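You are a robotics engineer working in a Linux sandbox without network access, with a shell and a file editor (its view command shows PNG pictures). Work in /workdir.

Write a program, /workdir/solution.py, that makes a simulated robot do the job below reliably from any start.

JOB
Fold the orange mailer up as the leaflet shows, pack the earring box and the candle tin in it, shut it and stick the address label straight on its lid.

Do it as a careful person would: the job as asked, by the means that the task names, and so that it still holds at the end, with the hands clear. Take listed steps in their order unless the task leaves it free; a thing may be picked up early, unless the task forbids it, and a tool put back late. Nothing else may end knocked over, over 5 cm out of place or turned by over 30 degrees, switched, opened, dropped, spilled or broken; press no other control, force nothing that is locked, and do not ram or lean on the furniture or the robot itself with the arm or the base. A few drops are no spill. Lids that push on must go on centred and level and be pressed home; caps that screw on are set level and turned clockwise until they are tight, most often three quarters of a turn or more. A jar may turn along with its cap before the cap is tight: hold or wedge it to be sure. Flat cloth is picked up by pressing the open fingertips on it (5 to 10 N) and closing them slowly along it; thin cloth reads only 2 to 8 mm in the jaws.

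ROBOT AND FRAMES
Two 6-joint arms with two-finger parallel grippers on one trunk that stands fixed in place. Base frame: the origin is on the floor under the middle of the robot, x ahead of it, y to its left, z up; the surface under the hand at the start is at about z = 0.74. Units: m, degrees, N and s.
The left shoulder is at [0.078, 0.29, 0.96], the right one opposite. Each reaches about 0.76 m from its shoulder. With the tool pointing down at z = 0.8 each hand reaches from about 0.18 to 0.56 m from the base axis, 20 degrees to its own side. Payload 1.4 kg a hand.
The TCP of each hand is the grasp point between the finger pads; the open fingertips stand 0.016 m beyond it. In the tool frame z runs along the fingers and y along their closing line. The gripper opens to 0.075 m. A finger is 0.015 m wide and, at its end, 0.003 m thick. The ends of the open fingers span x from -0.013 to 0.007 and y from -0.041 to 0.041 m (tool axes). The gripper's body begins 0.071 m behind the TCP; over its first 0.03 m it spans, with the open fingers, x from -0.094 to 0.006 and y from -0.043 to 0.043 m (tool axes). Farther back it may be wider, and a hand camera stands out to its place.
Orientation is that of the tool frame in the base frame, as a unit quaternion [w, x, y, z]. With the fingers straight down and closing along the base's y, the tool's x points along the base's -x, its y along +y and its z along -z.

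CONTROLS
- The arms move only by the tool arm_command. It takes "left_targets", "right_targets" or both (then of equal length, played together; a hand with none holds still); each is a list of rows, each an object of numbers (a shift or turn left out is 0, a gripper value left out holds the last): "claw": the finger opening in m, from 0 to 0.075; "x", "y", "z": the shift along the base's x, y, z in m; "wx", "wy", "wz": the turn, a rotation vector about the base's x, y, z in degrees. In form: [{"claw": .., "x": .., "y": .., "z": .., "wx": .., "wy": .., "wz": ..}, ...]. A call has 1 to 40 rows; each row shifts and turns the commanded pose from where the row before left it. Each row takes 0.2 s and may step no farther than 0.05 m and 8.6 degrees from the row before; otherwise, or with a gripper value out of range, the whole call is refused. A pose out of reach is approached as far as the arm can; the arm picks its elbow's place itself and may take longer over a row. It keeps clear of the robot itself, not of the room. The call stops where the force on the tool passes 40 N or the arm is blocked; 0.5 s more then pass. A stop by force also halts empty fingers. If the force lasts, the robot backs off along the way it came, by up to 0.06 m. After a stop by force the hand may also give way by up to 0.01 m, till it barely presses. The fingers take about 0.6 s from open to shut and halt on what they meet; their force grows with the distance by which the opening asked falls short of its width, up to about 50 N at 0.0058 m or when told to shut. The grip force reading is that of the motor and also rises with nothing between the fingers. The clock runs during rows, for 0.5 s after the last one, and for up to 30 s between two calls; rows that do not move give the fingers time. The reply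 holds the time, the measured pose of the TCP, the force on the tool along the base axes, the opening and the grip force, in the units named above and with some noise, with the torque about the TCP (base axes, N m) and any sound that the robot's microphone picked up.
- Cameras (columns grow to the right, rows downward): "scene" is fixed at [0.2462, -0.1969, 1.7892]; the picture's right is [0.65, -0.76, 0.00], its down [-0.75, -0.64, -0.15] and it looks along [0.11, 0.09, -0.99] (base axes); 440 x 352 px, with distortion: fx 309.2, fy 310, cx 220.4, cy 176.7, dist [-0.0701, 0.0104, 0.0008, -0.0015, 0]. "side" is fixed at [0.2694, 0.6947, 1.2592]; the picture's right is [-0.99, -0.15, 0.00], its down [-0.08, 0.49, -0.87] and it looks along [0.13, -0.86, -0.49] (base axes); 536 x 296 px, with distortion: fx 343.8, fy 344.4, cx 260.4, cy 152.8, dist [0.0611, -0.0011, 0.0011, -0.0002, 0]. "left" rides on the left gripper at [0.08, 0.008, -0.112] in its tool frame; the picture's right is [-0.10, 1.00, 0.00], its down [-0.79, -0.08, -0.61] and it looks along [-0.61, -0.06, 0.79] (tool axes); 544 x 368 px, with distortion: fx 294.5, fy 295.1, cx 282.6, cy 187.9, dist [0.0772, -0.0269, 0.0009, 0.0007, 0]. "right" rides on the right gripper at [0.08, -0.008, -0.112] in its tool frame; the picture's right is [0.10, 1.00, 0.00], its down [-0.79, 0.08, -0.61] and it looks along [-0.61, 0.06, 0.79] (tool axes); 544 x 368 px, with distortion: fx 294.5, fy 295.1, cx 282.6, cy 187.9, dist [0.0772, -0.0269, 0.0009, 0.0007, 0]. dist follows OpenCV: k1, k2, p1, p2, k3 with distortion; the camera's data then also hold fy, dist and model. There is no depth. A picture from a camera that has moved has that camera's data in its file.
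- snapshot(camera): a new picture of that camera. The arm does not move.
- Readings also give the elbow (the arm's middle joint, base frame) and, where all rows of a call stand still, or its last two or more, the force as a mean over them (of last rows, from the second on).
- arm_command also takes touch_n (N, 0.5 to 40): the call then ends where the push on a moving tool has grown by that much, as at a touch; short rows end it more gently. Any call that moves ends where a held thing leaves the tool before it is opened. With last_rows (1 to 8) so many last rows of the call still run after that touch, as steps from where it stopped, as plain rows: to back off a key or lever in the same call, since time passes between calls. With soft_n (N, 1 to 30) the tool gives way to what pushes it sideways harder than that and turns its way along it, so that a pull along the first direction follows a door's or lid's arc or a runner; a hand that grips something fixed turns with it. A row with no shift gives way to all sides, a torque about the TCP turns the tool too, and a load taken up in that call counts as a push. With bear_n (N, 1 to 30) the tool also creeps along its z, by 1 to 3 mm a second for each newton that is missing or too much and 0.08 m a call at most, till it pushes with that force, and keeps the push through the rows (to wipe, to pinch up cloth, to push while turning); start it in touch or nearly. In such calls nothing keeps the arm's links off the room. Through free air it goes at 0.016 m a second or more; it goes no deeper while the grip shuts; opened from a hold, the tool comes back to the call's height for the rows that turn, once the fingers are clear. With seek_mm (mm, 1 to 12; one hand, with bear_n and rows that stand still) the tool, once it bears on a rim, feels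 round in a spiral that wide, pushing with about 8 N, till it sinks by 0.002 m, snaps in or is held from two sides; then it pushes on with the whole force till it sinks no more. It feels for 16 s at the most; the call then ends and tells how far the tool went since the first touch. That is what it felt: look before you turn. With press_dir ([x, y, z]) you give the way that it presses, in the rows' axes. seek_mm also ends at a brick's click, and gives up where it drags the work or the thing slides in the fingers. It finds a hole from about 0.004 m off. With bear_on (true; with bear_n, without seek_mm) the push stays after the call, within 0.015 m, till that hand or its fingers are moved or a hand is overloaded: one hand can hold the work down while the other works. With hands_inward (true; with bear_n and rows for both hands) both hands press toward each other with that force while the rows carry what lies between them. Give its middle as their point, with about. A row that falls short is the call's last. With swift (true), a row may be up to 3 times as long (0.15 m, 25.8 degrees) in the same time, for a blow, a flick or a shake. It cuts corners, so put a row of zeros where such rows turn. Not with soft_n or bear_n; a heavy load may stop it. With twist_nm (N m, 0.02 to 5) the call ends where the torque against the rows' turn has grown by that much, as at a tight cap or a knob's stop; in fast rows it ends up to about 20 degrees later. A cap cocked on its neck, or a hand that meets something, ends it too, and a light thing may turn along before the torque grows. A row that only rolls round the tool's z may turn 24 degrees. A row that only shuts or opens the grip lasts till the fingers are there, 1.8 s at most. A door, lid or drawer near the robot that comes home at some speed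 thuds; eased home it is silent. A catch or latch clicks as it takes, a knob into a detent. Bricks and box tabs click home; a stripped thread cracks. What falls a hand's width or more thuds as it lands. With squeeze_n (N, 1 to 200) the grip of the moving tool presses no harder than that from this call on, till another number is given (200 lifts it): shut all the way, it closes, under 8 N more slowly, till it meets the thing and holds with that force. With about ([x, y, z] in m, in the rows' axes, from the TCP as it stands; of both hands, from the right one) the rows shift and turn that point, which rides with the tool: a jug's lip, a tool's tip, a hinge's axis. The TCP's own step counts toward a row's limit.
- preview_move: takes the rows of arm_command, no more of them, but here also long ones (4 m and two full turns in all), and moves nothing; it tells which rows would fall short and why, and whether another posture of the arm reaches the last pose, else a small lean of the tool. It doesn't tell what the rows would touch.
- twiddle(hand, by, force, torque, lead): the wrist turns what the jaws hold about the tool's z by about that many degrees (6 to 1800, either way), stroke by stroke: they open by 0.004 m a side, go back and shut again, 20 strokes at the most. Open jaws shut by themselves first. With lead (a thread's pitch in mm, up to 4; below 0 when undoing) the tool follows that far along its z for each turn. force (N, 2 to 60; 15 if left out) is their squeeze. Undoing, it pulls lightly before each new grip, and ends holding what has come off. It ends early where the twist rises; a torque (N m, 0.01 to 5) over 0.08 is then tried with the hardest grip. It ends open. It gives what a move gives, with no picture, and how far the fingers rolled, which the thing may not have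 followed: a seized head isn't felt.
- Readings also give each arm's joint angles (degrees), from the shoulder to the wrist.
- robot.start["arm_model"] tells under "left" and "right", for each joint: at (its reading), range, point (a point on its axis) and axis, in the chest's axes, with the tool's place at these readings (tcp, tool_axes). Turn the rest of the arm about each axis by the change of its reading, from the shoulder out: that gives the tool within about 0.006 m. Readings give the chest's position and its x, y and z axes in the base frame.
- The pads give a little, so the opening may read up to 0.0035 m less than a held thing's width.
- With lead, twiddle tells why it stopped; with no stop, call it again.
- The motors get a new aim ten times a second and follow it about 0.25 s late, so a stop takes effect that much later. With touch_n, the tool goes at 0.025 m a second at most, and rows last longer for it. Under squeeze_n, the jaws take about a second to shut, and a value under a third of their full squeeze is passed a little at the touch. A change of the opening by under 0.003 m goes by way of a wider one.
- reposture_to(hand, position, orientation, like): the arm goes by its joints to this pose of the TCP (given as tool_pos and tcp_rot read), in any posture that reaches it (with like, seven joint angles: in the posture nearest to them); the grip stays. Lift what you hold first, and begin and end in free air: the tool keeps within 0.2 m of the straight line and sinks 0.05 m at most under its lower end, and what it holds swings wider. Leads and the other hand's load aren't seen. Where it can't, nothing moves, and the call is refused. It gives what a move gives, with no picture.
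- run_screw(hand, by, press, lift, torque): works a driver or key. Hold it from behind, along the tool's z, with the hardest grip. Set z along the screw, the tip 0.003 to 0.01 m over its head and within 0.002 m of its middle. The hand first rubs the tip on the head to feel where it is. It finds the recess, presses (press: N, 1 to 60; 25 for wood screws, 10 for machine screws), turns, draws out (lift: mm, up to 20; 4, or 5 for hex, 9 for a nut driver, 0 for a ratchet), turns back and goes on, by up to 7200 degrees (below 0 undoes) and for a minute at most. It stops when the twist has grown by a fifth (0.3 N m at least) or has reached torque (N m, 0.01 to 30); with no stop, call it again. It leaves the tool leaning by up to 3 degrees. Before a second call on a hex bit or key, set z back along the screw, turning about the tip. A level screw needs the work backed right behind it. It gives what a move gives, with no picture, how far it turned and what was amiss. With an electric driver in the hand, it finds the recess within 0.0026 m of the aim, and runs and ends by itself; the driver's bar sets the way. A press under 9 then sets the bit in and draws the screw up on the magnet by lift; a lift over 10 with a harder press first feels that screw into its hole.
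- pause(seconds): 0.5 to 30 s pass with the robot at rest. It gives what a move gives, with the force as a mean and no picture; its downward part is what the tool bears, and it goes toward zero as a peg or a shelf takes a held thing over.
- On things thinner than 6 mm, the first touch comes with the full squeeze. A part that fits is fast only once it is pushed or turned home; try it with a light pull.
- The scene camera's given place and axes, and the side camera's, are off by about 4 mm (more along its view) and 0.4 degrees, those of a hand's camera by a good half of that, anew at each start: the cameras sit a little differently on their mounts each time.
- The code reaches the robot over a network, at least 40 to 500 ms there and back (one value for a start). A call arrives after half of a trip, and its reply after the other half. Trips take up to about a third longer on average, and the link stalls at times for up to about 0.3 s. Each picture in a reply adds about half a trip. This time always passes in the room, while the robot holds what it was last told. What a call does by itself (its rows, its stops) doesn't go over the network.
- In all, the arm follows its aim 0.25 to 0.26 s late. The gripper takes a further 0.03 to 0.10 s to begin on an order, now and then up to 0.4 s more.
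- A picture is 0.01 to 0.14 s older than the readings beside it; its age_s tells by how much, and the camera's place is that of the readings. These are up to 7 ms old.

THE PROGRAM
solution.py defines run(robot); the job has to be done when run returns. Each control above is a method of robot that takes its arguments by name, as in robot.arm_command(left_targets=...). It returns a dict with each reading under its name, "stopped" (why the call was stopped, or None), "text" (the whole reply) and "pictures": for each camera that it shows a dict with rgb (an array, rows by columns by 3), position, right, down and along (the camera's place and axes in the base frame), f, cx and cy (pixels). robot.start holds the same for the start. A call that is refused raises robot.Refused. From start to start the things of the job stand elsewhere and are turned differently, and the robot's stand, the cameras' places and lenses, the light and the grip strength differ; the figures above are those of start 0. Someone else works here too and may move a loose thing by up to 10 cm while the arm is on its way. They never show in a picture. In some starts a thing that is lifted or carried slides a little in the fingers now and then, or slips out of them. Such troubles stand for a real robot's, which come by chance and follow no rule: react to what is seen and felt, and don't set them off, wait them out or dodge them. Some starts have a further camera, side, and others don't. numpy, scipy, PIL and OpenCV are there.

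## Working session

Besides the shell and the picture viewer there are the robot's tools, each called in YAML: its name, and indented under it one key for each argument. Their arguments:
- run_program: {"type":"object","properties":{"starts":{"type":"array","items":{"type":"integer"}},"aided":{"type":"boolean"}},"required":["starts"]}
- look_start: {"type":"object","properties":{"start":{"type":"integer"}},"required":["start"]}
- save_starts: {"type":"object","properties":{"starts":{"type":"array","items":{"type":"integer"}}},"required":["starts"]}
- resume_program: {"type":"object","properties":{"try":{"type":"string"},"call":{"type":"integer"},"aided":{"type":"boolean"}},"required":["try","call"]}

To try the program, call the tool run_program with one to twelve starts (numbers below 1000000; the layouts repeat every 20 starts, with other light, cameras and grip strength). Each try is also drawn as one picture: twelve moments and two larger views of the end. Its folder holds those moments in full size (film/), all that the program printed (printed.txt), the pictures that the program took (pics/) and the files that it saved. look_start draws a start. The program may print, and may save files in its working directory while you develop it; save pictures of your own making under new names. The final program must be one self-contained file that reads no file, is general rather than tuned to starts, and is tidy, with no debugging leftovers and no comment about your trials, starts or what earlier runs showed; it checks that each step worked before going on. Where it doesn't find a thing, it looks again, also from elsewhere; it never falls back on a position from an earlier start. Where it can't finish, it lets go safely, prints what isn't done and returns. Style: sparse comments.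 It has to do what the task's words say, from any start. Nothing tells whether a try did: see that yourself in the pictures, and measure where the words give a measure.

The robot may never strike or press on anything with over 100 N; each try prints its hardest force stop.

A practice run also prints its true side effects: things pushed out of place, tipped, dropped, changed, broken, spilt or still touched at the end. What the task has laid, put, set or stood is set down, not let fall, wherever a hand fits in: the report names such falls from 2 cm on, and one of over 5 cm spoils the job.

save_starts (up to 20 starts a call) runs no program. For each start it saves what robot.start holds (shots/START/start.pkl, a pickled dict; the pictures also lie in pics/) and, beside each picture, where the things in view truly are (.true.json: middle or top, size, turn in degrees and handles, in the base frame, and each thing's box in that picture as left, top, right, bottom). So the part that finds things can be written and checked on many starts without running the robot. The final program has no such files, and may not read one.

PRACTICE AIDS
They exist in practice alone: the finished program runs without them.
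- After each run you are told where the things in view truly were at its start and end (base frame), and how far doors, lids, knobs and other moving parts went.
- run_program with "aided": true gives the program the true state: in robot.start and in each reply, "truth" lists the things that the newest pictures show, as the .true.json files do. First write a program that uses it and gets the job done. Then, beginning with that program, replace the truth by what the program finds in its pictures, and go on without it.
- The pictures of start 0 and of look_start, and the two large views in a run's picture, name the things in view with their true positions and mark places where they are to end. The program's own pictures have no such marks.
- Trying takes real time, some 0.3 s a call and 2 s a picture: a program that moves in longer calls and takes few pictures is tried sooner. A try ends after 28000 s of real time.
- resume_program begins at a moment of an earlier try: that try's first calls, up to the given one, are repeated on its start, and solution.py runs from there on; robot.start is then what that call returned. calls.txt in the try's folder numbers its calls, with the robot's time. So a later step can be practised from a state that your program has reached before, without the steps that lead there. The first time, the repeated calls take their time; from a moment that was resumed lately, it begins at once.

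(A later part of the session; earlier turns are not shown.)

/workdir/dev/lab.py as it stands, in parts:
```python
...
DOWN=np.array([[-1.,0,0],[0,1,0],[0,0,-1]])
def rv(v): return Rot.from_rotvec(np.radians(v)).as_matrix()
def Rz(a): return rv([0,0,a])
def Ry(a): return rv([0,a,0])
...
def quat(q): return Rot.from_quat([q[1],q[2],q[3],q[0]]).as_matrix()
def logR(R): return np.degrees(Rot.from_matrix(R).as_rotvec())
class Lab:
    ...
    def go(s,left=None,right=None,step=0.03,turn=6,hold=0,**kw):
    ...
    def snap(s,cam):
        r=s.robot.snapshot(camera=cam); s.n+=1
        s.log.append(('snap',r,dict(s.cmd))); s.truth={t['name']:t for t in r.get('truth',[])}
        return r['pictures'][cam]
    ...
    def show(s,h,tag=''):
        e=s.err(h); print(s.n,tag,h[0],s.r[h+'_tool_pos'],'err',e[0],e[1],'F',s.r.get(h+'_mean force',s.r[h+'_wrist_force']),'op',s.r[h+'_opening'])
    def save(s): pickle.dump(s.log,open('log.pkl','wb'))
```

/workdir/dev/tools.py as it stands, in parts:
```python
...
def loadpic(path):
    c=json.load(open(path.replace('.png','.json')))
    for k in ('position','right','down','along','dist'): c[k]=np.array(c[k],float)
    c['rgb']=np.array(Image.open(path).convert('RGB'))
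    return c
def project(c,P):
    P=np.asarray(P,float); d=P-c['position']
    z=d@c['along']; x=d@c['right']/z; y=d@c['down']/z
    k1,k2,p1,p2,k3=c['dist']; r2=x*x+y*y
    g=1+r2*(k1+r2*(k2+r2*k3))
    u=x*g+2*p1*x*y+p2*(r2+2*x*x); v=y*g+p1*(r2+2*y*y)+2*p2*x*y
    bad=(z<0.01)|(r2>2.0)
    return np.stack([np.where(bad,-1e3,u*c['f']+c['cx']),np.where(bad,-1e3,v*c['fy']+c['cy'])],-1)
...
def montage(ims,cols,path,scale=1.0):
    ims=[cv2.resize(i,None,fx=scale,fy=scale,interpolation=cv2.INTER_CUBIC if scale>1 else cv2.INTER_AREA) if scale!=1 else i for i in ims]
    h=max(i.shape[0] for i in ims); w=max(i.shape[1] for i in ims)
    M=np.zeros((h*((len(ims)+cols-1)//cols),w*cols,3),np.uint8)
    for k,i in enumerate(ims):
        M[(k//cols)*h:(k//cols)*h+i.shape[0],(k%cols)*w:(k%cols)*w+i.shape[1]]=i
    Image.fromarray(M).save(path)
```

```bash
cd /workdir; head -36 runs/003_start17/printed.txt | cut -c1-220; cd dev; python3 -c "
from tools import *
fs=sorted(glob.glob('../runs/003_start17/pics/*_right.png'))[1:]
montage([loadpic(f)['rgb'] for f in fs],4,'../v/a.png',0.8)
"
```

```text
1  l [0.2502, 0.4195, 0.9525] err [ 0.2 -0.5  2.5] [0.8 0.2 0.3] F [0.73, -0.04, 0.9] op 0.0748
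1  r [0.3005, -0.2004, 0.9179] err [ 0.5 -0.4 -2.1] [-0.7  0.5 -0.1] F [1.89, 0.7, 0.45] op 0.0749
3 up r [0.2983, -0.2016, 0.9346] err [-1.7 -1.6 -5.4] [-0.9  1.  -0.1] F [-0.2, 0.6, -0.6] op 0.0749
4 dn r [0.3019, -0.2002, 0.9225] err [ 1.9 -0.2  2.5] [-0.5 -0.3 -0.1] F [-0.3, 0.4, 0.8] op 0.0749
5 up r [0.2978, -0.2016, 0.9336] err [-2.2 -1.6 -6.4] [-0.9  1.  -0.1] F [-0.3, 0.6, -2.1] op 0.0749
6 dn r [0.3014, -0.2, 0.9225] err [1.4 0.  2.5] [-0.3 -0.3  0. ] F [1.2, 0.2, 1.0] op 0.0749
7 up r [0.2988, -0.2008, 0.9341] err [-1.2 -0.8 -5.9] [-0.8  0.8  0. ] F [-0.9, -1.1, -1.7] op 0.0749
8 dn r [0.3022, -0.2, 0.9225] err [2.2 0.  2.5] [-0.3 -0.5 -0.1] F [0.2, 0.1, 1.3] op 0.0749
9 z+ r [0.3017, -0.2003, 0.9226] err [ 1.7 -0.3  0.6] [-0.5 -0.3 -0.1] F [-1.7, -0.1, -0.7] op 0.0749
10 z+ r [0.3004, -0.1999, 0.9229] err [ 0.4  0.1 -1.1] [-0.5 -0.1  0. ] F [0.1, -0.2, 0.1] op 0.0749
11 z+ r [0.2989, -0.201, 0.9232] err [-1.1 -1.  -2.8] [-0.6  0.3 -0.1] F [-0.6, -1.0, -0.1] op 0.0749
12 z+ r [0.2991, -0.2012, 0.9254] err [-0.9 -1.2 -2.6] [-0.6  0.5 -0.1] F [-1.3, -0.3, -1.8] op 0.0749
13 z+ r [0.2981, -0.2014, 0.9261] err [-1.9 -1.4 -3.9] [-0.7  0.6 -0.1] F [-0.7, 0.4, -1.3] op 0.0749
14 z+ r [0.2981, -0.2018, 0.9275] err [-1.9 -1.8 -4.5] [-0.7  0.7 -0.1] F [-0.6, -0.5, -1.7] op 0.0749
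15 z+ r [0.2984, -0.2013, 0.9299] err [-1.6 -1.3 -4.1] [-0.7  0.7 -0.1] F [-1.5, -0.8, -0.9] op 0.0749
16 z+ r [0.298, -0.201, 0.9313] err [-2.  -1.  -4.7] [-0.8  0.8  0. ] F [-0.1, -0.8, -1.2] op 0.0749
17 y+ r [0.2983, -0.2002, 0.932] err [-1.7 -2.2 -4. ] [-0.7  0.7  0.1] F [-0.4, -1.1, -0.6] op 0.0749
18 y+ r [0.2983, -0.1998, 0.932] err [-1.7 -3.8 -4. ] [-0.7  0.7  0.1] F [-0.5, -1.0, -1.5] op 0.0749
19 y+ r [0.2989, -0.1972, 0.9332] err [-1.1 -3.2 -2.8] [-0.6  0.5  0.2] F [-0.7, -2.5, -0.5] op 0.0749
20 y+ r [0.2985, -0.1958, 0.9332] err [-1.5 -3.8 -2.8] [-0.6  0.3  0.2] F [-1.3, -0.6, -1.7] op 0.0749
21 y+ r [0.2989, -0.1928, 0.934] err [-1.1 -2.8 -2. ] [-0.5  0.2  0.2] F [-1.0, -0.8, -0.7] op 0.0749
22 y+ r [0.2993, -0.1911, 0.9346] err [-0.7 -3.1 -1.4] [-0.3  0.   0.2] F [-1.2, -0.8, -0.9] op 0.0749
23 y- r [0.2996, -0.1916, 0.9346] err [-0.4 -1.6 -1.4] [-0.3  0.   0.2] F [-1.3, -0.5, -0.2] op 0.0749
24 y- r [0.2999, -0.1925, 0.9346] err [-0.1 -0.5 -1.4] [-0.5  0.   0. ] F [0.1, 0.0, -0.5] op 0.0749
25 y- r [0.3006, -0.1937, 0.9348] err [ 0.6  0.3 -1.2] [-0.5  0.   0. ] F [0.2, 1.4, -0.5] op 0.0749
26 y- r [0.3009, -0.1947, 0.9349] err [ 0.9  1.3 -1.1] [-0.5  0.  -0.1] F [0.6, 0.8, -0.4] op 0.0749
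27 y- r [0.3016, -0.1969, 0.9348] err [ 1.6  1.1 -1.2] [-0.5  0.  -0.1] F [1.1, 0.7, 1.1] op 0.0749
28 y- r [0.3019, -0.1986, 0.9349] err [ 1.9  1.4 -1.1] [-0.5  0.  -0.1] F [2.6, 1.3, 0.9] op 0.0749
  ! 29 None ['right hand out of reach, approached as far as the arm can: row 6 (row 6: joint 4 at its end (1 is at the shoulder); short by 0.012 m and 2.0 degrees)']
29  r [0.3288, -0.0637, 0.9214] err [ -1.2 -13.7   1.4] [ 0.4 -2.5  0.2] F [-3.8, -2.1, -0.2] op 0.0749
31  r [0.3556, -0.0144, 0.9038] err [ -4.4 -14.4   3.8] [ 0.4 -1.5  0.1] F [-3.42, -3.28, -0.81] op 0.0749
33  r [0.2985, -0.0125, 0.8574] err [ -1.5 -12.5  -2.6] [-0.2 -0.7  0.3] F [2.16, 1.88, -0.26] op 0.0749
36  r [0.3474, -0.1091, 0.876] err [-2.6 -9.1 -4. ] [ 0.9 -0.6 -0.3] F [1.62, 1.57, -0.48] op 0.0749
38  r [0.4157, -0.1097, 0.9022] err [-4.3 -9.7  2.2] [ 1.6 -0.2 -0.2] F [-3.44, -1.89, -0.48] op 0.0749
41  r [0.3984, -0.0614, 0.8557] err [ -1.6 -11.4  -4.3] [ 0.5 -0.3  0.7] F [2.29, 1.26, -0.25] op 0.0749
43  r [0.3279, -0.0627, 0.8374] err [ -2.1 -12.7  -2.6] [ 1.  -0.6  0.1] F [2.02, 1.01, -0.64] op 0.0749
```

View /workdir/v/a.png

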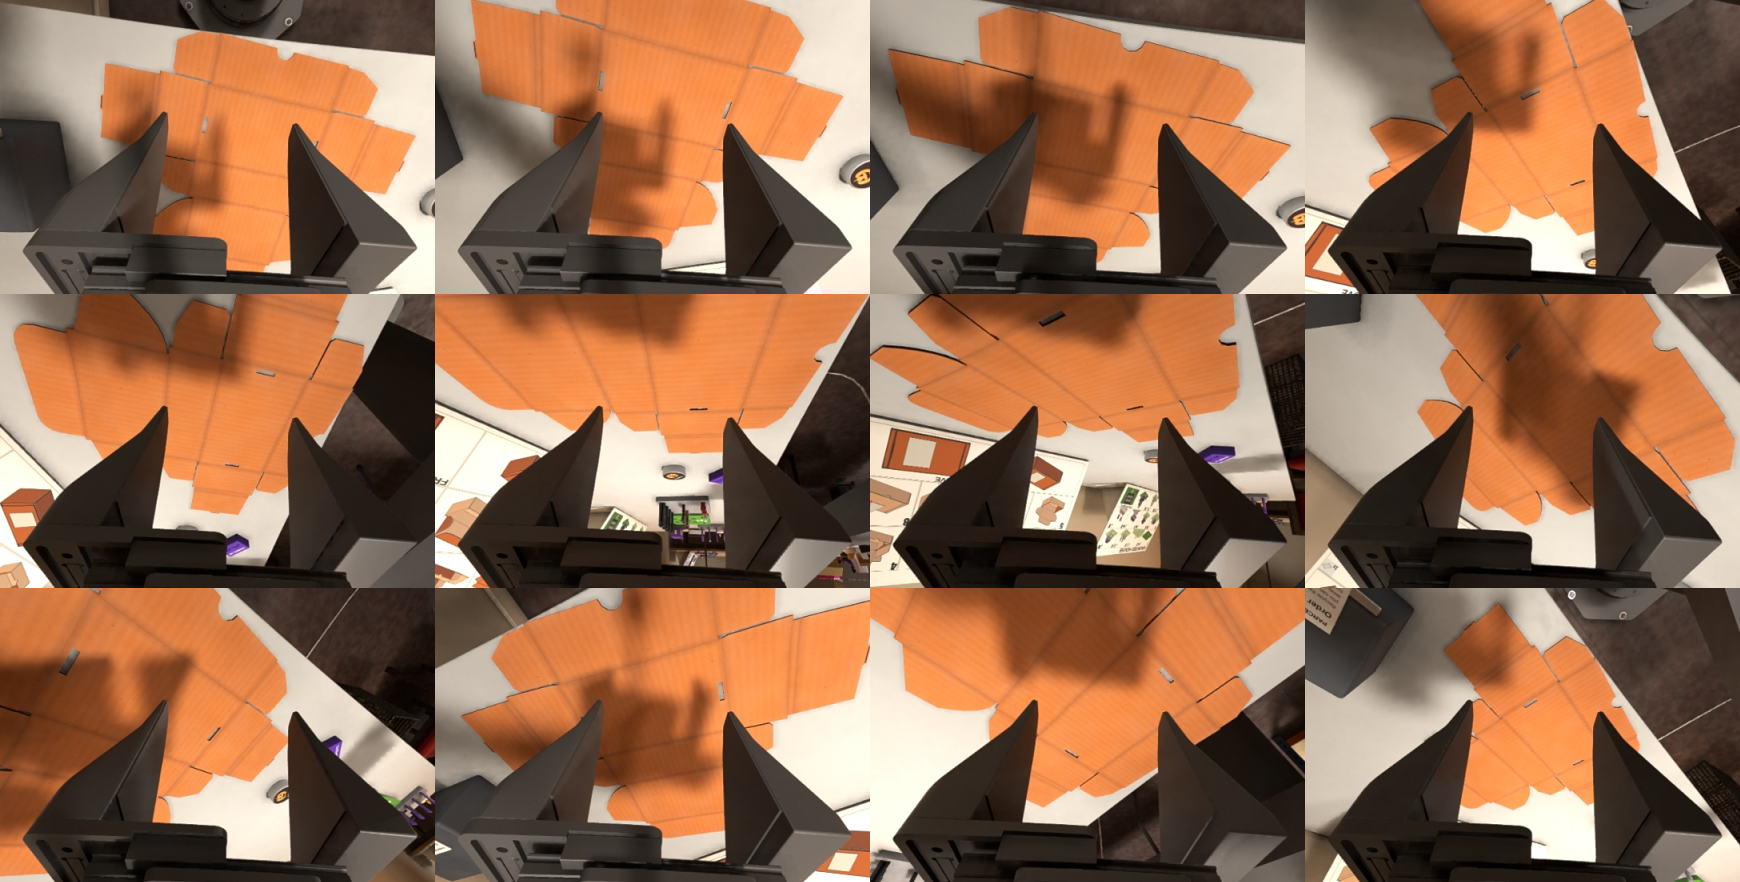

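```bash
cd /workdir/dev; cat > t1.py <<'EOF'
from tools import *
from scipy.spatial.transform import Rotation as Rot
def mview(c,cx,cy,yaw,res=0.0004,z=0.743,ext=(-0.225,0.225,-0.13,0.28)):
    xs=np.arange(ext[0],ext[1],res); ys=np.arange(ext[3],ext[2],-res)
    X,Y=np.meshgrid(xs,ys); a=np.radians(yaw)
    P=np.stack([cx+np.cos(a)*X-np.sin(a)*Y,cy+np.sin(a)*X+np.cos(a)*Y,np.full_like(X,z)],-1)
    uv=project(c,P).astype(np.float32)
    return cv2.remap(c['rgb'],uv[...,0],uv[...,1],cv2.INTER_CUBIC)
def grid(im,res=0.0004,ext=(-0.225,0.225,-0.13,0.28),st=0.02):
    im=im.copy()
    for x in np.arange(-0.3,0.3,st):
        for y in np.arange(-0.3,0.3,st):
            cv2.circle(im,(int(round((x-ext[0])/res)),int(round((ext[3]-y)/res))),3 if (round(x*1000)%100==0 and round(y*1000)%100==0) else 1,(0,0,255),-1)
    return im
if __name__=='__main__':
    c=loadpic('../runs/003_start17/pics/002_scene.png')
    Image.fromarray(grid(mview(c,0.376,-0.01,-97))).save('../v/a.png')
EOF
python3 t1.py; ls ../runs/003_start17/pics | grep png | tr '\n' ' '
```

```text
000_left.png 000_right.png 000_scene.png 000_side.png 002_scene.png 034_right.png 036_right.png 038_right.png 039_side.png 042_right.png 044_right.png 045_side.png 048_right.png 050_right.png 053_right.png 055_right.png 058_right.png 061_right.png 063_right.png 067_left.png 069_left.png 072_left.png 073_side.png 075_left.png 078_left.png 079_side.png 081_left.png 083_left.png 086_left.png 088_left.png 091_left.png 094_left.png 096_left.png 
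```

View /workdir/v/a.png

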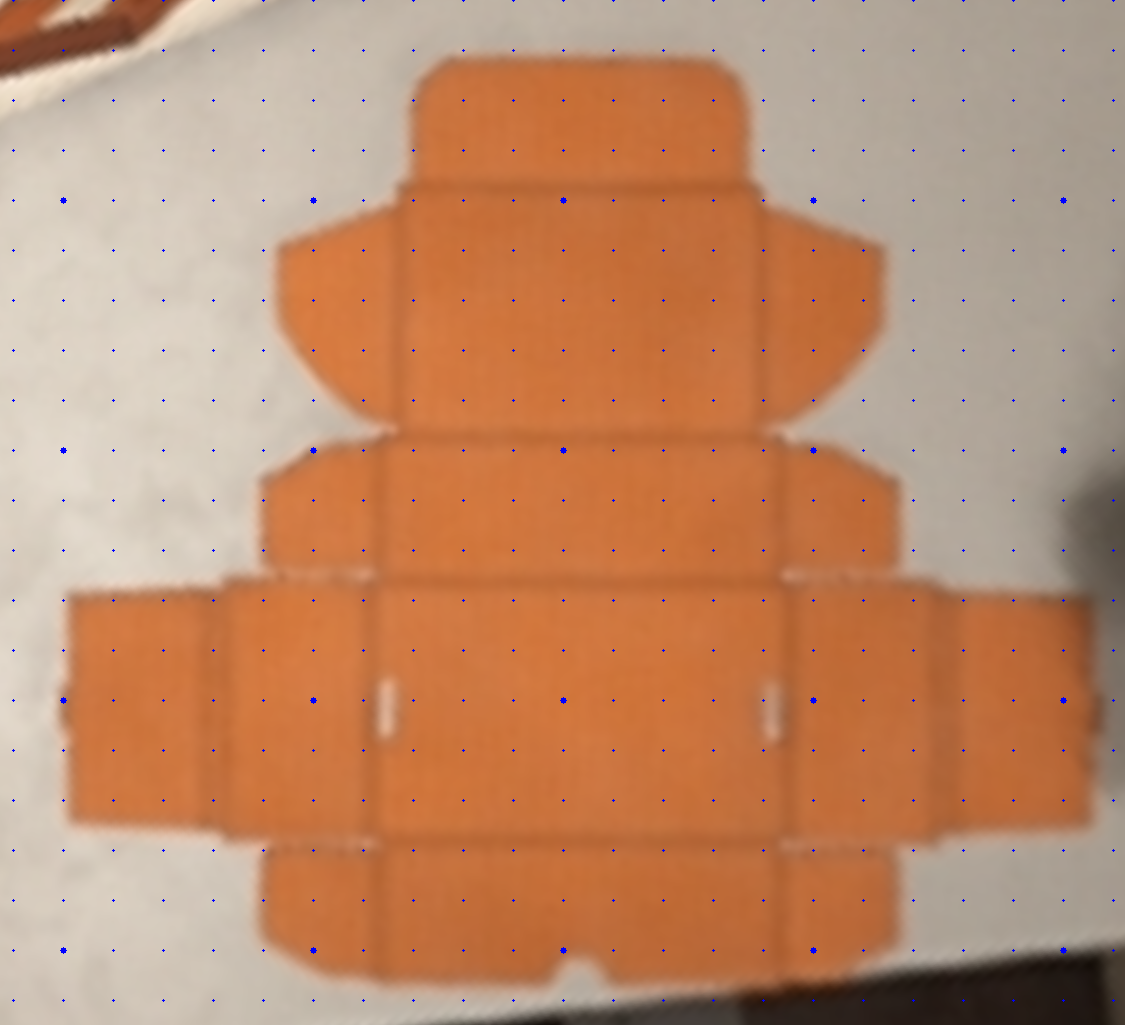

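```bash
cd /workdir/dev; cat > t2.py <<'EOF'
from t1 import *
import sys
from scipy.ndimage import map_coordinates
from scipy.optimize import least_squares
np.set_printoptions(precision=1,suppress=True,linewidth=200)
HALF=np.array([(0,-98.5),(5.5,-100),(9.5,-104),(11,-109.5),(79.8,-109.5),(80.5,-107),(103,-105),(127.5,-91),(127.5,-57),(125,-54.5),(83,-54.5),(83,-53),(141.5,-53),(141.5,-48.5),(204.5,-46),(204.5,-11),(207.5,-9),(207.5,9),(204.5,11),(204.5,46),(141.5,48.5),(141.5,53),(83,53),(83,54.5),(125,54.5),(127.5,57),(127.5,91),(103,105),(80.5,107),(79.8,109.5),(72,111),(88,116),(105,130),(122,153),(122,185),(72,202),(72,209),(67,209),(67,243),(62,255),(50,261),(0,261)])/1000
def outline(H): return np.vstack([H,(H[::-1]*[-1,1])[1:-1]])
def samples(poly,ds=0.004):
    P=[];N=[]
    for a,b in zip(poly,np.roll(poly,-1,0)):
        l=np.linalg.norm(b-a)
        if l<0.006: continue
        n=max(1,int((l-0.002)/ds)); t=(b-a)/l
        for k in range(n):
            p=a+t*(0.001+(l-0.002)*(k+.5)/n)
            if 0.082<abs(p[0])<0.13 and 0.05<abs(p[1])<0.056: continue
            P.append(p);N.append([t[1],-t[0]])
    return np.array(P),np.array(N)
def orange(rgb):
    f=rgb.astype(np.float32); return (f[...,0]-f[...,2])/(f.sum(-1)+20)
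def moved(c,x):
    R=Rot.from_rotvec(x[3:6]).as_matrix(); d=dict(c)
    d['position']=c['position']+x[:3]
    for k in ('right','down','along'): d[k]=R@c[k]
    return d
def fit(c,cx,cy,yaw,H=HALF,z=0.743):
    P,N=samples(outline(H)); a=np.radians(yaw); R=np.array([[np.cos(a),-np.sin(a)],[np.sin(a),np.cos(a)]])
    P3=np.c_[P@R.T+[cx,cy],np.full(len(P),z)]; N3=np.c_[N@R.T,np.zeros(len(P))]; T3=np.cross(N3,[0,0,1])
    O=orange(c['rgb']); G=c['rgb'].astype(np.float32).min(-1); x=np.zeros(6); h,w=O.shape
    for W in (30,20,12,8,5,4,3,3):
        cc=moved(c,x); uv=project(cc,P3); t=project(cc,P3+1e-4*T3)-uv; t/=np.linalg.norm(t,axis=1)[:,None]+1e-12
        n=np.c_[t[:,1],-t[:,0]]; n*=np.sign(((project(cc,P3+1e-4*N3)-uv)*n).sum(1))[:,None]
        s=np.arange(-W-3,W+3.01,0.5); q=uv[:,None]+n[:,None]*s[None,:,None]
        prof=map_coordinates(O,[q[...,1],q[...,0]],order=1,cval=np.nan); g=map_coordinates(G,[q[...,1],q[...,0]],order=1,cval=np.nan)
        d=prof[:,:-4]-prof[:,4:]; d=np.where(g[:,4:]>70,d,0); d=np.nan_to_num(d); k=d[:,4:-4].argmax(1)+4; i=np.arange(len(k))
        wts=np.clip(np.stack([d[i,k+j] for j in range(-4,5)],1)-0.02,0,None); off=(wts*np.arange(-4,5)).sum(1)/(wts.sum(1)+1e-9)
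        ok=d[i,k]>0.09; e=uv+n*(s[k+2]+off*0.5)[:,None]
        f=lambda x:np.r_[((project(moved(c,x),P3[ok])-e[ok])*n[ok]).sum(1),x[:3]/0.02,x[3:]/0.08]
        x=least_squares(f,x,loss='cauchy',f_scale=max(0.6,W/5)).x
    r=f(x)[:-6]
    return x,ok.sum(),np.median(np.abs(r))
if __name__=='__main__':
    acc=0;wt=0
    for f in sorted(glob.glob('../runs/003_start17/pics/*_right.png'))+sorted(glob.glob('../runs/003_start17/pics/*_left.png')):
        c=loadpic(f); x,n,m=fit(c,0.376,-0.01,-97); cc=moved(c,x)
        Rt=np.array([c['right'],c['down'],c['along']]).T
        A=np.array([[0.1,1,0],[-0.79,0.08,-0.61],[-0.61,0.06,0.79]]).T if 'right' in f else np.array([[-0.1,1,0],[-0.79,-0.08,-0.61],[-0.61,-0.06,0.79]]).T
        Rtool=Rt@np.linalg.inv(A); off=np.array([0.08,-0.008 if 'right' in f else 0.008,-0.112])
        dt=x[:3]-(Rot.from_rotvec(x[3:]).as_matrix()-np.eye(3))@Rtool@off
        print(f[-14:],n,round(m,2),'cam',x[:3]*1000,'rot',np.degrees(x[3:]),'tcp',dt*1000,'rot tool',np.degrees(Rtool.T@x[3:]))
        if m<0.6 and n>60:
            v=mview(cc,0.376,-0.01,-97,res=0.00025).astype(np.float32); ok=cv2.erode((v.max(-1)>110).astype(np.uint8),np.ones((9,9)))[...,None]
            xs=np.arange(-0.225,0.225,0.00025); ys=np.arange(0.28,-0.13,-0.00025); X,Y=np.meshgrid(xs,ys); a=np.radians(-97)
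            Pw=np.stack([0.376+np.cos(a)*X-np.sin(a)*Y,-0.01+np.sin(a)*X+np.cos(a)*Y,np.full_like(X,0.743)],-1)-cc['position']
            w=(Pw[...,2]**2/(Pw**2).sum(-1)**2)[...,None]**3*ok
            acc=acc+v*w; wt=wt+w
    acc=acc+acc[:,::-1]; wt=wt+wt[:,::-1]
    im=(acc/(wt+1e-6)).astype(np.uint8); im=grid(im,0.00025,st=0.01)
    for p in outline(HALF): cv2.circle(im,(int((p[0]+0.225)/0.00025),int((0.28-p[1])/0.00025)),2,(0,160,0),-1)
    Image.fromarray(im[:,840:]).save('../v/a.png')
EOF
python3 t2.py
```

```text
/000_right.png 264 0.21 cam [ 6.8 -7.9 -3.1] rot [-0.5  1.3  1.2] tcp [ 4.  -7.3 -5. ] rot tool [ 0.5  1.3 -1.2]
/034_right.png 192 0.17 cam [ 8.6 -7.5 -2. ] rot [0.5 1.2 0.6] tcp [ 5.9 -6.  -2.7] rot tool [-0.3  1.1 -0.7]
/036_right.png 205 0.18 cam [ 8.5 -8.7 -2.8] rot [0.1 1.3 0.9] tcp [ 5.4 -7.6 -4.3] rot tool [ 0.1  1.3 -0.9]
/038_right.png 205 0.36 cam [  8.9 -11.4  -3.2] rot [-0.6  1.6  1.2] tcp [  5.5 -10.8  -5.6] rot tool [ 0.6  1.6 -1.2]
/042_right.png 202 0.28 cam [ 6.9 -3.8 -5. ] rot [0.2 1.1 1.4] tcp [ 3.1 -2.2 -5.6] rot tool [-1.   0.5 -1.4]
/044_right.png 184 0.19 cam [ 7.8  0.5 -5.6] rot [0.5 1.6 1.5] tcp [ 2.6  1.1 -4.7] rot tool [-1.6 -0.5 -1.4]
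/048_right.png 152 0.11 cam [ 5.5 -2.4 -5.3] rot [0.1 0.7 1.6] tcp [ 1.4 -1.5 -5.5] rot tool [-1.3  0.1 -1.1]
/050_right.png 229 0.18 cam [ 8.9 -6.9 -3.2] rot [-1.2  0.7  1.8] tcp [ 5.4 -5.2 -6.2] rot tool [-0.7  1.3 -1.6]
/053_right.png 187 0.33 cam [11.1 -8.2 -3.2] rot [-1.   1.8  0.6] tcp [ 7.7 -9.1 -6.1] rot tool [-0.1  1.6 -1.4]
/055_right.png 134 0.13 cam [ 4.4 -4.5 -7.2] rot [0.3 0.4 0.9] tcp [ 2.3 -3.3 -7.1] rot tool [-0.4  0.6 -0.8]
/058_right.png 201 0.31 cam [  6.8 -11.2  -4.2] rot [-0.9  1.6  1.1] tcp [  4.3 -11.5  -5.9] rot tool [ 1.5  1.  -1.1]
/061_right.png 136 0.17 cam [ 3.4 -0.4 -9.3] rot [0.5 1.7 1.2] tcp [-1.2 -0.5 -7.1] rot tool [-1.2 -1.3 -1.2]
/063_right.png 221 0.24 cam [ 8.4 -4.9 -3.6] rot [0.6 1.4 1.6] tcp [ 3.9 -2.2 -4.2] rot tool [-1.5  0.7 -1.6]
s/000_left.png 152 0.27 cam [ 1.3 -1.6 -6.7] rot [-0.8 -1.7  0.8] tcp [ 4.6 -2.  -4.2] rot tool [ 0.8 -1.6 -0.8]
s/067_left.png 219 0.3 cam [-2.9 -4.3 -8.8] rot [-0.5 -2.2  0.9] tcp [ 2.2 -4.8 -7.1] rot tool [ 0.8 -2.2 -0.7]
s/069_left.png 219 0.21 cam [-2.5 -4.9 -8.5] rot [-0.7 -2.   1. ] tcp [ 2.  -5.2 -6.2] rot tool [ 0.8 -2.  -0.9]
s/072_left.png 232 0.25 cam [-1.4 -5.  -7.4] rot [-0.8 -1.7  1. ] tcp [ 2.  -5.3 -4.9] rot tool [ 0.8 -1.6 -1. ]
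s/075_left.png 194 0.26 cam [-6.3 -5.4 -6.4] rot [-0.7 -1.8  0.7] tcp [-2.  -6.1 -4.1] rot tool [-1.  -1.7 -0.7]
s/078_left.png 232 0.22 cam [-8.9 -5.9 -4. ] rot [-0.5 -1.9  0.7] tcp [-4.2 -6.9 -3.5] rot tool [-1.9 -0.5 -0.7]
s/081_left.png 207 0.19 cam [-7.1 -7.4 -2.1] rot [-0.3 -1.6  0.7] tcp [-3.7 -7.3 -0.6] rot tool [-1.6 -0.8 -0.1]
s/083_left.png 233 0.21 cam [-3.7 -6.5 -2.3] rot [-1.  -1.4  1. ] tcp [-1.  -5.8  1.5] rot tool [-0.8 -1.7 -0.6]
s/086_left.png 187 0.23 cam [ -2.3  -4.4 -10.6] rot [-1.6 -1.9  1.1] tcp [ 1.2 -5.6 -7.3] rot tool [ 0.4 -1.8 -2. ]
s/088_left.png 141 0.35 cam [-8.5 -9.7 -7. ] rot [-0.1 -2.   1. ] tcp [-3.6 -9.  -5.3] rot tool [-0.9 -2.  -0.2]
s/091_left.png 188 0.36 cam [-0.9 -2.1 -6.7] rot [-1.1 -2.   0.8] tcp [ 2.5 -3.1 -4.6] rot tool [ 1.9 -1.2 -0.8]
s/094_left.png 173 0.2 cam [-9.7 -2.4 -3.8] rot [-0.6 -1.8  0.8] tcp [-5.3 -4.1 -4.6] rot tool [-1.8  0.4 -0.8]
s/096_left.png 273 0.3 cam [-4.2 -4.8 -7. ] rot [-0.9 -1.8  0.5] tcp [-0.2 -6.1 -4.2] rot tool [-0.5 -2.  -0.5]
```

View /workdir/v/a.png

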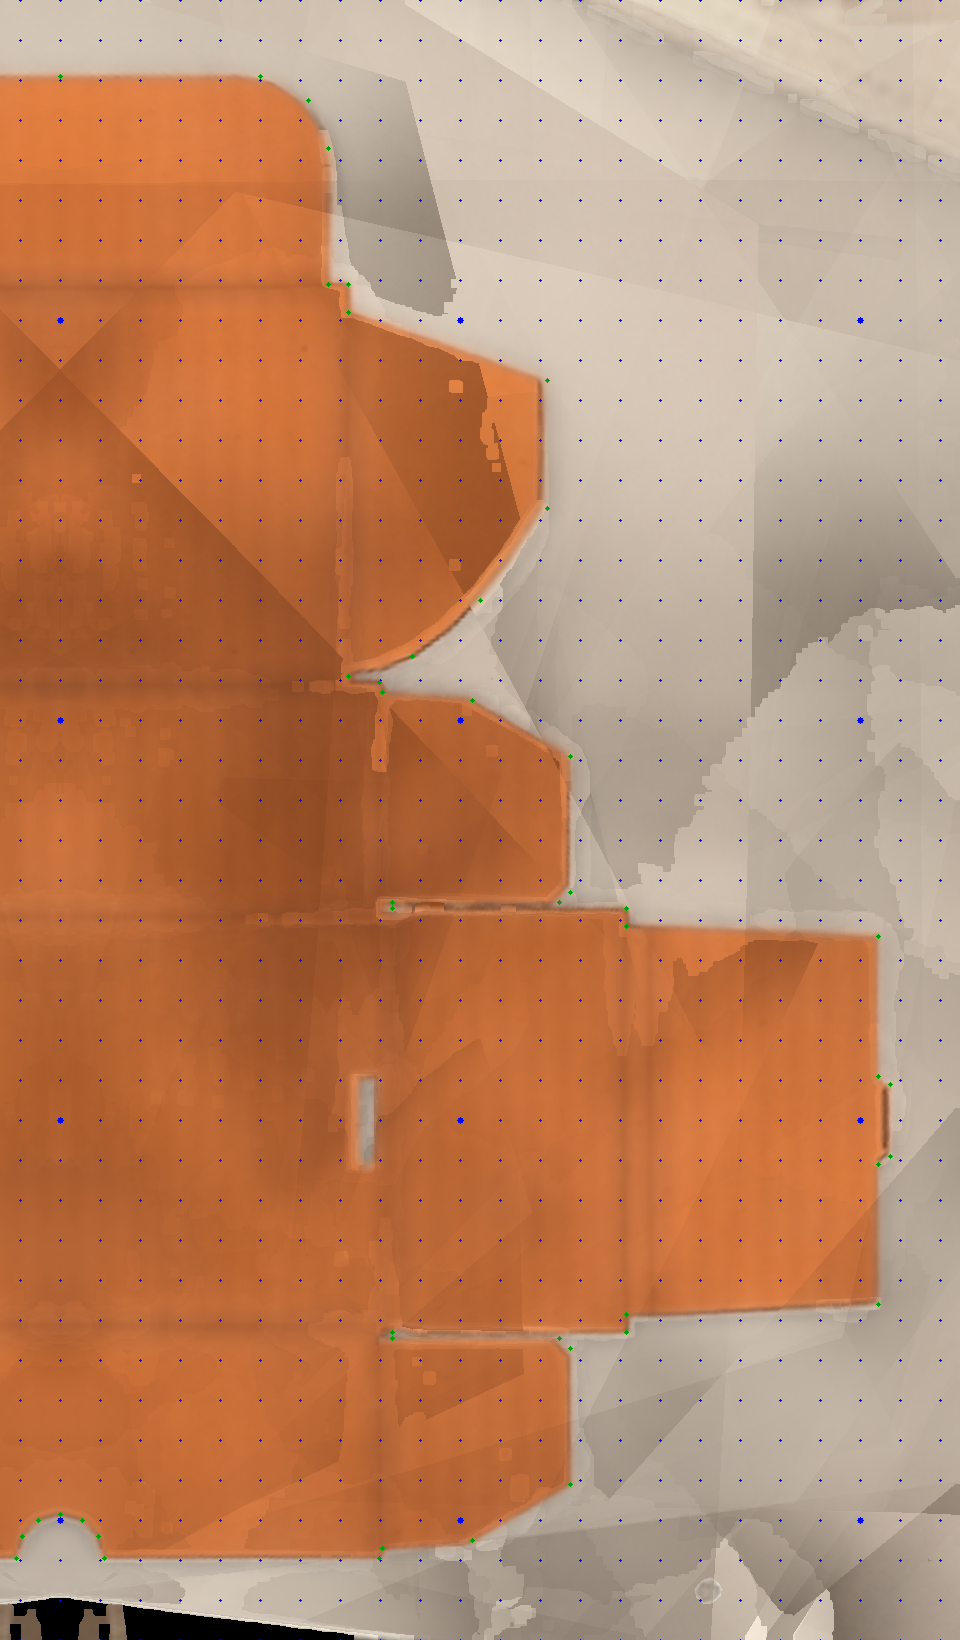

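```bash
cd /workdir/dev; python3 - <<'EOF'
import re
s=open('t2.py').read()
s=re.sub(r"HALF=np.array\(.*\)/1000","HALF=np.array([(0,-98.5),(5.5,-100),(9.5,-104),(11,-109.5),(79.8,-109.5),(80.5,-107),(103,-105),(127,-91),(127,-57.5),(124.5,-55),(83,-55),(83,-53),(141.5,-53),(141.5,-48.7),(204.5,-46),(204.5,-11),(207,-9),(207,9),(204.5,11),(204.5,46),(141.5,48.7),(141.5,53),(83,53),(83,55),(124.5,55),(127,57.5),(127,91),(103,105),(80.5,107),(79.8,109.5),(72,111),(80,112.5),(88,116),(97,122.5),(105,131),(113,142),(121,154),(121,185),(72,201.5),(72,209),(67,209),(67,243),(65.5,250),(61,256.5),(54,260),(48,261),(0,261)])/1000",s)
open('t2.py','w').write(s)
EOF
cat > t3.py <<'EOF'
from t2 import *
from lab import *
np.set_printoptions(precision=4,suppress=True,linewidth=200)
log=pickle.load(open('../runs/003_start17/log.pkl','rb'))+pickle.load(open('/dev/null','rb')) if 0 else pickle.load(open('../runs/003_start17/log.pkl','rb'))
def fk(q,sg,P):
    # sg=+1 left
    q=np.radians(q); bx,by,bz,a1,l2,l3x,l3z,l4x,l4z,tx,tz=P
    o=np.array([bx,sg*by,bz]); R=Rot.from_rotvec([0,0,-sg*q[0]]).as_matrix(); J=[(o.copy(),np.array([0,0,-sg*1.]))]
    ry=lambda a:Rot.from_rotvec([0,a,0]).as_matrix()
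    o=o+R@[a1,0,0]; J.append((o.copy(),R[:,1].copy())); R=R@ry(q[1])
    o=o+R@[0,0,l2]; J.append((o.copy(),R[:,1].copy())); R=R@ry(q[2])
    o=o+R@[l3x,0,l3z]; J.append((o.copy(),R[:,1].copy())); R=R@ry(q[3])
    o=o+R@[l4x,0,l4z]; J.append((o.copy(),-sg*R[:,0].copy())); R=R@Rot.from_rotvec([-sg*(q[4]-np.pi/2),0,0]).as_matrix()
    J.append((o.copy(),-sg*R[:,2].copy())); R=R@Rot.from_rotvec([0,0,-sg*q[5]]).as_matrix()
    return o+R@[tx,0,tz],R,J
def Q(r,h): q=r[h+'_joint angles']; return np.array(q[:2]+q[3:])
if __name__=='__main__':
    D=[(Q(r,h),sg,np.array(r[h+'_tool_pos']),quat(r[h+'_tcp_rot'])) for k,r,c in log if k!='snap' for h,sg in (('left',1),('right',-1))]
    P0=np.array([0.06,0.3,0.96,0.02,0.264,0,0.2522,0,0.07,0.044,0.17])
    def f(x):
        out=[]
        for q,sg,p,R in D:
            pp,RR,_=fk(q+np.r_[0,x[11:14],0,0],sg,x[:11]); out+=list((pp-p)*1000)+list(logR(RR@R.T)*3)
        return np.r_[out,x[5]*1e3,x[7]*1e3]
    s=least_squares(f,np.r_[P0,0,0,0]); print(s.x,np.abs(s.fun).max(),np.std(s.fun))
    print(s.fun[:-2].reshape(-1,6).std(0))
EOF
python3 t3.py
```

```text
[  0.06     0.3      0.9609   0.02     0.264   -0.       0.2525   0.       0.0744   0.044    0.1663  -0.0085 -13.6403  13.6624] 0.6068887799485554 0.18941937001435138
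[0.2296 0.1769 0.1808 0.1555 0.1897 0.1856]
```

```bash
cd /workdir/dev; cat > kin.py <<'EOF'
import numpy as np
from lab import *
LIM=np.array([[-148,173],[-88,118],[2,175],[-88,88],[2,178],[-118,118]],float)
def _rx(a): c,s=np.cos(a),np.sin(a); return np.array([[1,0,0],[0,c,-s],[0,s,c]])
def _ry(a): c,s=np.cos(a),np.sin(a); return np.array([[c,0,s],[0,1,0],[-s,0,c]])
def _rz(a): c,s=np.cos(a),np.sin(a); return np.array([[c,-s,0],[s,c,0],[0,0,1]])
BEND=np.radians(13.65)
def fk(q,sg):
    q=np.radians(q); o=np.array([0.06,sg*0.3,0.9609]); R=_rz(-sg*q[0]); P=[o]; A=[np.array([0,0,-sg*1.])]
    o=o+0.02*R[:,0]; P.append(o); A.append(R[:,1]); R=R@_ry(q[1])
    o=o+0.264*R[:,2]; P.append(o); A.append(R[:,1]); R=R@_ry(q[2]-BEND)
    o=o+0.2525*R[:,2]; P.append(o); A.append(R[:,1]); R=R@_ry(q[3]+BEND)
    o=o+0.0744*R[:,2]; P.append(o); A.append(-sg*R[:,0]); R=R@_rx(-sg*(q[4]-np.pi/2))
    P.append(o); A.append(-sg*R[:,2]); R=R@_rz(-sg*q[5])
    return o+R@[0.044,0,0.1663],R,np.array(P),np.array(A)
def jac(q,sg):
    p,R,P,A=fk(q,sg); return np.vstack([np.cross(A,p-P).T,A.T])
def ik(p,R,sg):
    w=np.asarray(p)-R@[0.044,0,0.1663]-[0.06,sg*0.3,0.9609]
    az=np.arctan2(w[1],w[0]); M=_rz(-az)@R
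    b=np.arcsin(np.clip(-M[1,2],-1,1)); pit=np.arctan2(M[0,2],M[2,2])%(2*np.pi); g=np.arctan2(M[1,0],M[1,1])
    r=np.hypot(w[0],w[1])-0.02-0.0744*np.sin(pit); z=w[2]-0.0744*np.cos(pit)
    c=(r*r+z*z-0.264**2-0.2525**2)/(2*0.264*0.2525)
    e=np.arccos(np.clip(c,-1,1)); q2=np.arctan2(r,z)-np.arctan2(0.2525*np.sin(e),0.264+0.2525*np.cos(e)); q3=e+BEND
    q=np.degrees([-sg*az,q2,q3,pit-q2-q3,np.pi/2-sg*b,-sg*g])
    return q,(0.5165-np.hypot(r,z))
def margin(p,R,sg):
    q,m=ik(p,R,sg); return min((q-LIM[:,0]).min(),(LIM[:,1]-q).min(),m*1000)
def Q(r,h): q=r[h+'_joint angles']; return np.array(q[:2]+q[3:])
SG={'left':1,'right':-1}
EOF
cat > t4.py <<'EOF'
from t2 import *
from kin import *
np.set_printoptions(precision=2,suppress=True,linewidth=200)
log=pickle.load(open('../runs/003_start17/log.pkl','rb'))
X=[];Y=[]
for k,r,c in log[1:30]:
    if k=='go':
        for h in ['right']:
            sg=SG[h]; p,R=np.array(r[h+'_tool_pos']),quat(r[h+'_tcp_rot']); q=ik(p,R,sg)[0]; qc=ik(*c[h],sg)[0]
            tau=jac(q,sg).T@np.r_[r[h+'_wrist_force'],r[h+'_wrist_torque']]
            if len(X)<2: print(q,Q(r,h))
            X.append(np.radians(q-qc));Y.append(tau)
X=np.array(X)[:-1];Y=np.array(Y)[:-1]
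for j in range(6): print(j,np.polyfit(X[:,j],Y[:,j],1),np.corrcoef(X[:,j],Y[:,j])[0,1],np.degrees([X[:,j].min(),X[:,j].max()]))
# error model
data={'left':[],'right':[]}; last=None
for k,r,c in log:
    if k!='snap': last=r
    for h in data:
        if h in r['pictures']:
            cam=r['pictures'][h]; x,n,m=fit(cam,0.376,-0.01,-97); cc=moved(cam,x)
            p,R=np.array(last[h+'_tool_pos']),quat(last[h+'_tcp_rot']); q=ik(p,R,SG[h])[0]
            tau=jac(q,SG[h]).T@np.r_[last.get(h+'_mean force',last[h+'_wrist_force']),last[h+'_wrist_torque']]
            Rc=np.array([cam['right'],cam['down'],cam['along']]).T; Rt=np.array([cc['right'],cc['down'],cc['along']]).T
            data[h].append((q,tau,R.T@(cam['position']-p),R.T@Rc,cc['position'],Rt))
            if len(data[h])<3: print(h,1000*data[h][-1][2],data[h][-1][3].round(4).tolist())
pickle.dump(data,open('d17.pkl','wb'))
EOF
python3 t4.py
cat > t5.py <<'EOF'
from kin import *
from scipy.optimize import least_squares
np.set_printoptions(precision=2,suppress=True,linewidth=200)
data=pickle.load(open('d17.pkl','rb'))
def grav(q,sg):
    p,R,P,A=fk(q,sg); ms=[(1.3,(P[1]+P[2])/2,2),(1.0,(P[2]+P[3])/2,3),(0.45,(P[3]+P[4])/2,4),(0.35,P[4]+0.02*R[:,2],5),(0.65,P[4]+0.08*R[:,2]+0.01*R[:,0],6)]
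    t=np.zeros(6)
    for m,c,n in ms: t[:n]+=(np.cross(c-P[:n],[0,0,-9.81*m])*A[:n]).sum(1)
    return t
for mode in ('off','off+mount','off+mount+grav','all'):
  for h in data:
    sg=SG[h]
    def f(x):
        out=[]
        for q,tau,pc,Rc,pt,Rt in data[h]:
            dq=x[:6].copy()
            if 'grav' in mode or mode=='all': dq+=x[12:18]*grav(q,sg)
            if mode=='all': dq+=x[18:24]*np.tanh(tau/np.array([.3,.3,.3,.05,.05,.02]))
            p,R=fk(q+dq,sg)[:2]; m=x[6:12]*('mount' in mode or mode=='all')
            pw=p+R@(pc+m[:3]/1000); Rw=R@rv(m[3:])@Rc
            e=logR(Rw@Rt.T); tcp=(pw-Rw@Rc.T@pc)-(pt-Rt@Rc.T@pc)
            out+=list(tcp*1000)+list(e*3)
        return np.r_[out,x[:6]/3,x[6:9]/2.5,x[9:12]/0.25,x[12:18]/0.5,x[18:]/0.5]
    s=least_squares(f,np.zeros(24)); r=s.fun[:-24].reshape(-1,6)
    print(mode,h,'res',np.sqrt((r**2).mean(0))/[1,1,1,3,3,3],'\n    ',s.x)
EOF
python3 t5.py
```

```text
[ 19.55   8.68 109.57  62.41  90.49  19.67] [ 19.5   8.7 109.5  62.5  90.5  19.6]
[ 19.49   7.92 106.67  66.68  90.52  19.61] [ 19.5   7.9 106.7  66.6  90.5  19.6]
0 [16.97 -0.04] 0.36782278249602407 [-0.32  0.39]
1 [8.59 0.07] 0.19280726427432643 [-0.2   0.93]
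2 [47.26  0.05] 0.7835478182980906 [-0.72  0.69]
3 [-23.58   0.01] -0.32133474276447066 [-0.37  0.48]
4 [-39.41   0.35] -0.38212981117256406 [0.32 0.55]
5 [ 8.87 -0.01] 0.8190324146413819 [-0.54  0.51]
left [  79.73    7.97 -112.13] [[-0.0966, -0.7871, -0.6094], [0.9953, -0.0764, -0.059], [-0.0001, -0.6122, 0.7907]]
right [  79.56   -7.48 -111.78] [[0.0982, -0.7875, -0.6084], [0.9951, 0.0773, 0.0608], [-0.0007, -0.6115, 0.7913]]
right [  79.39   -7.92 -111.76] [[0.0991, -0.787, -0.609], [0.9951, 0.0781, 0.0609], [-0.0003, -0.612, 0.7909]]
left [  79.11    7.49 -111.62] [[-0.0982, -0.7866, -0.6098], [0.9952, -0.0776, -0.0602], [0.0, -0.6126, 0.7903]]
off left res [2.75 2.01 1.32 0.33 0.31 0.21] 
     [ 0.85 -0.8   2.14 -3.23  0.62  1.73  0.    0.    0.    0.    0.    0.    0.    0.    0.    0.    0.    0.    0.    0.    0.    0.    0.    0.  ]
off right res [2.44 3.79 1.13 0.33 0.23 0.22] 
     [-1.05  1.38 -0.71  0.56 -0.8  -2.35  0.    0.    0.    0.    0.    0.    0.    0.    0.    0.    0.    0.    0.    0.    0.    0.    0.    0.  ]
off+mount left res [0.94 0.85 1.6  0.31 0.26 0.22] 
     [ 0.66 -1.55  2.4  -2.63  0.72  1.49 -2.97 -2.06  4.48  0.14 -0.13  0.03  0.    0.    0.    0.    0.    0.    0.    0.    0.    0.    0.    0.  ]
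off+mount right res [1.3  1.13 1.46 0.13 0.18 0.22] 
     [-0.94  0.66  0.12  0.72 -0.99 -2.21 -4.81 -1.35  2.2   0.16 -0.37  0.02  0.    0.    0.    0.    0.    0.    0.    0.    0.    0.    0.    0.  ]
off+mount+grav left res [0.73 0.79 1.02 0.28 0.24 0.21] 
     [ 0.66 -3.13  1.85 -2.56  0.7   1.5  -3.12 -1.96  5.53  0.12  0.02  0.03  0.    0.15  0.13  0.41  0.48  0.02  0.    0.    0.    0.    0.    0.  ]
off+mount+grav right res [1.22 1.07 1.37 0.13 0.14 0.23] 
     [-0.95  0.91  0.36  0.93 -1.02 -2.23 -4.73 -1.36  2.96  0.2  -0.41  0.02 -0.   -0.03 -0.09  0.38 -0.28  0.02  0.    0.    0.    0.    0.    0.  ]
all left res [0.71 0.75 0.91 0.26 0.25 0.23] 
     [ 0.65 -3.35  1.95 -2.61  0.66  1.48 -3.12 -2.04  5.5   0.07  0.05  0.03 -0.    0.17  0.12  0.44  0.41  0.02 -0.06 -0.19  0.17 -0.14  0.07  0.  ]
all right res [1.16 0.82 1.3  0.14 0.14 0.24] 
     [-0.93  0.66 -0.07  1.03 -1.06 -2.25 -4.6  -1.55  3.3   0.24 -0.38  0.02  0.    0.   -0.03  0.29 -0.24  0.02  0.11  0.08 -0.2   0.05  0.09 -0.08]
```

```bash
cd /workdir; cat > solution.py <<'EOF'
import sys; sys.path.insert(0,'/workdir/dev')
from lab import *
from kin import *
def run(robot):
    L=Lab(robot)
    try:
        L.go(left=[([0.3,0.2,0.92],DOWN)],right=[([0.3,-0.2,0.92],DOWN)],hold=2)
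        # left camera looks sideways at the right gripper
        RL=Rz(-70)@Ry(-45)@DOWN
        print(ik([0.36,0.08,0.86],RL,1))
        L.go(left=[([0.36,0.08,0.86],RL)],hold=2)
        for yaw,claw,p in ((0,0.075,[0.42,-0.09,0.80]),(0,0.0,[0.42,-0.09,0.80]),(90,0.0,[0.42,-0.12,0.80]),(90,0.075,[0.42,-0.12,0.80]),(45,0.02,[0.42,-0.12,0.80]),(-45,0.075,[0.42,-0.08,0.80]),(-80,0.0,[0.42,-0.08,0.80])):
            print(ik(p,Rz(yaw)@DOWN,-1))
            L.go(right=[(p,Rz(yaw)@DOWN,claw)],hold=4); L.show('right'); L.snap('left'); L.snap('right')
        L.go(left=[([0.3,0.25,0.9],DOWN)],right=[([0.42,-0.12,0.80],DOWN)],hold=2)
        for c in (0.075,0.05,0.025,0.0):
            L.go(right=[([0.42,-0.12,0.80],DOWN,c)],hold=4); L.show('right'); L.snap('right')
    finally: L.save()
EOF
```

```text
(no output)
```

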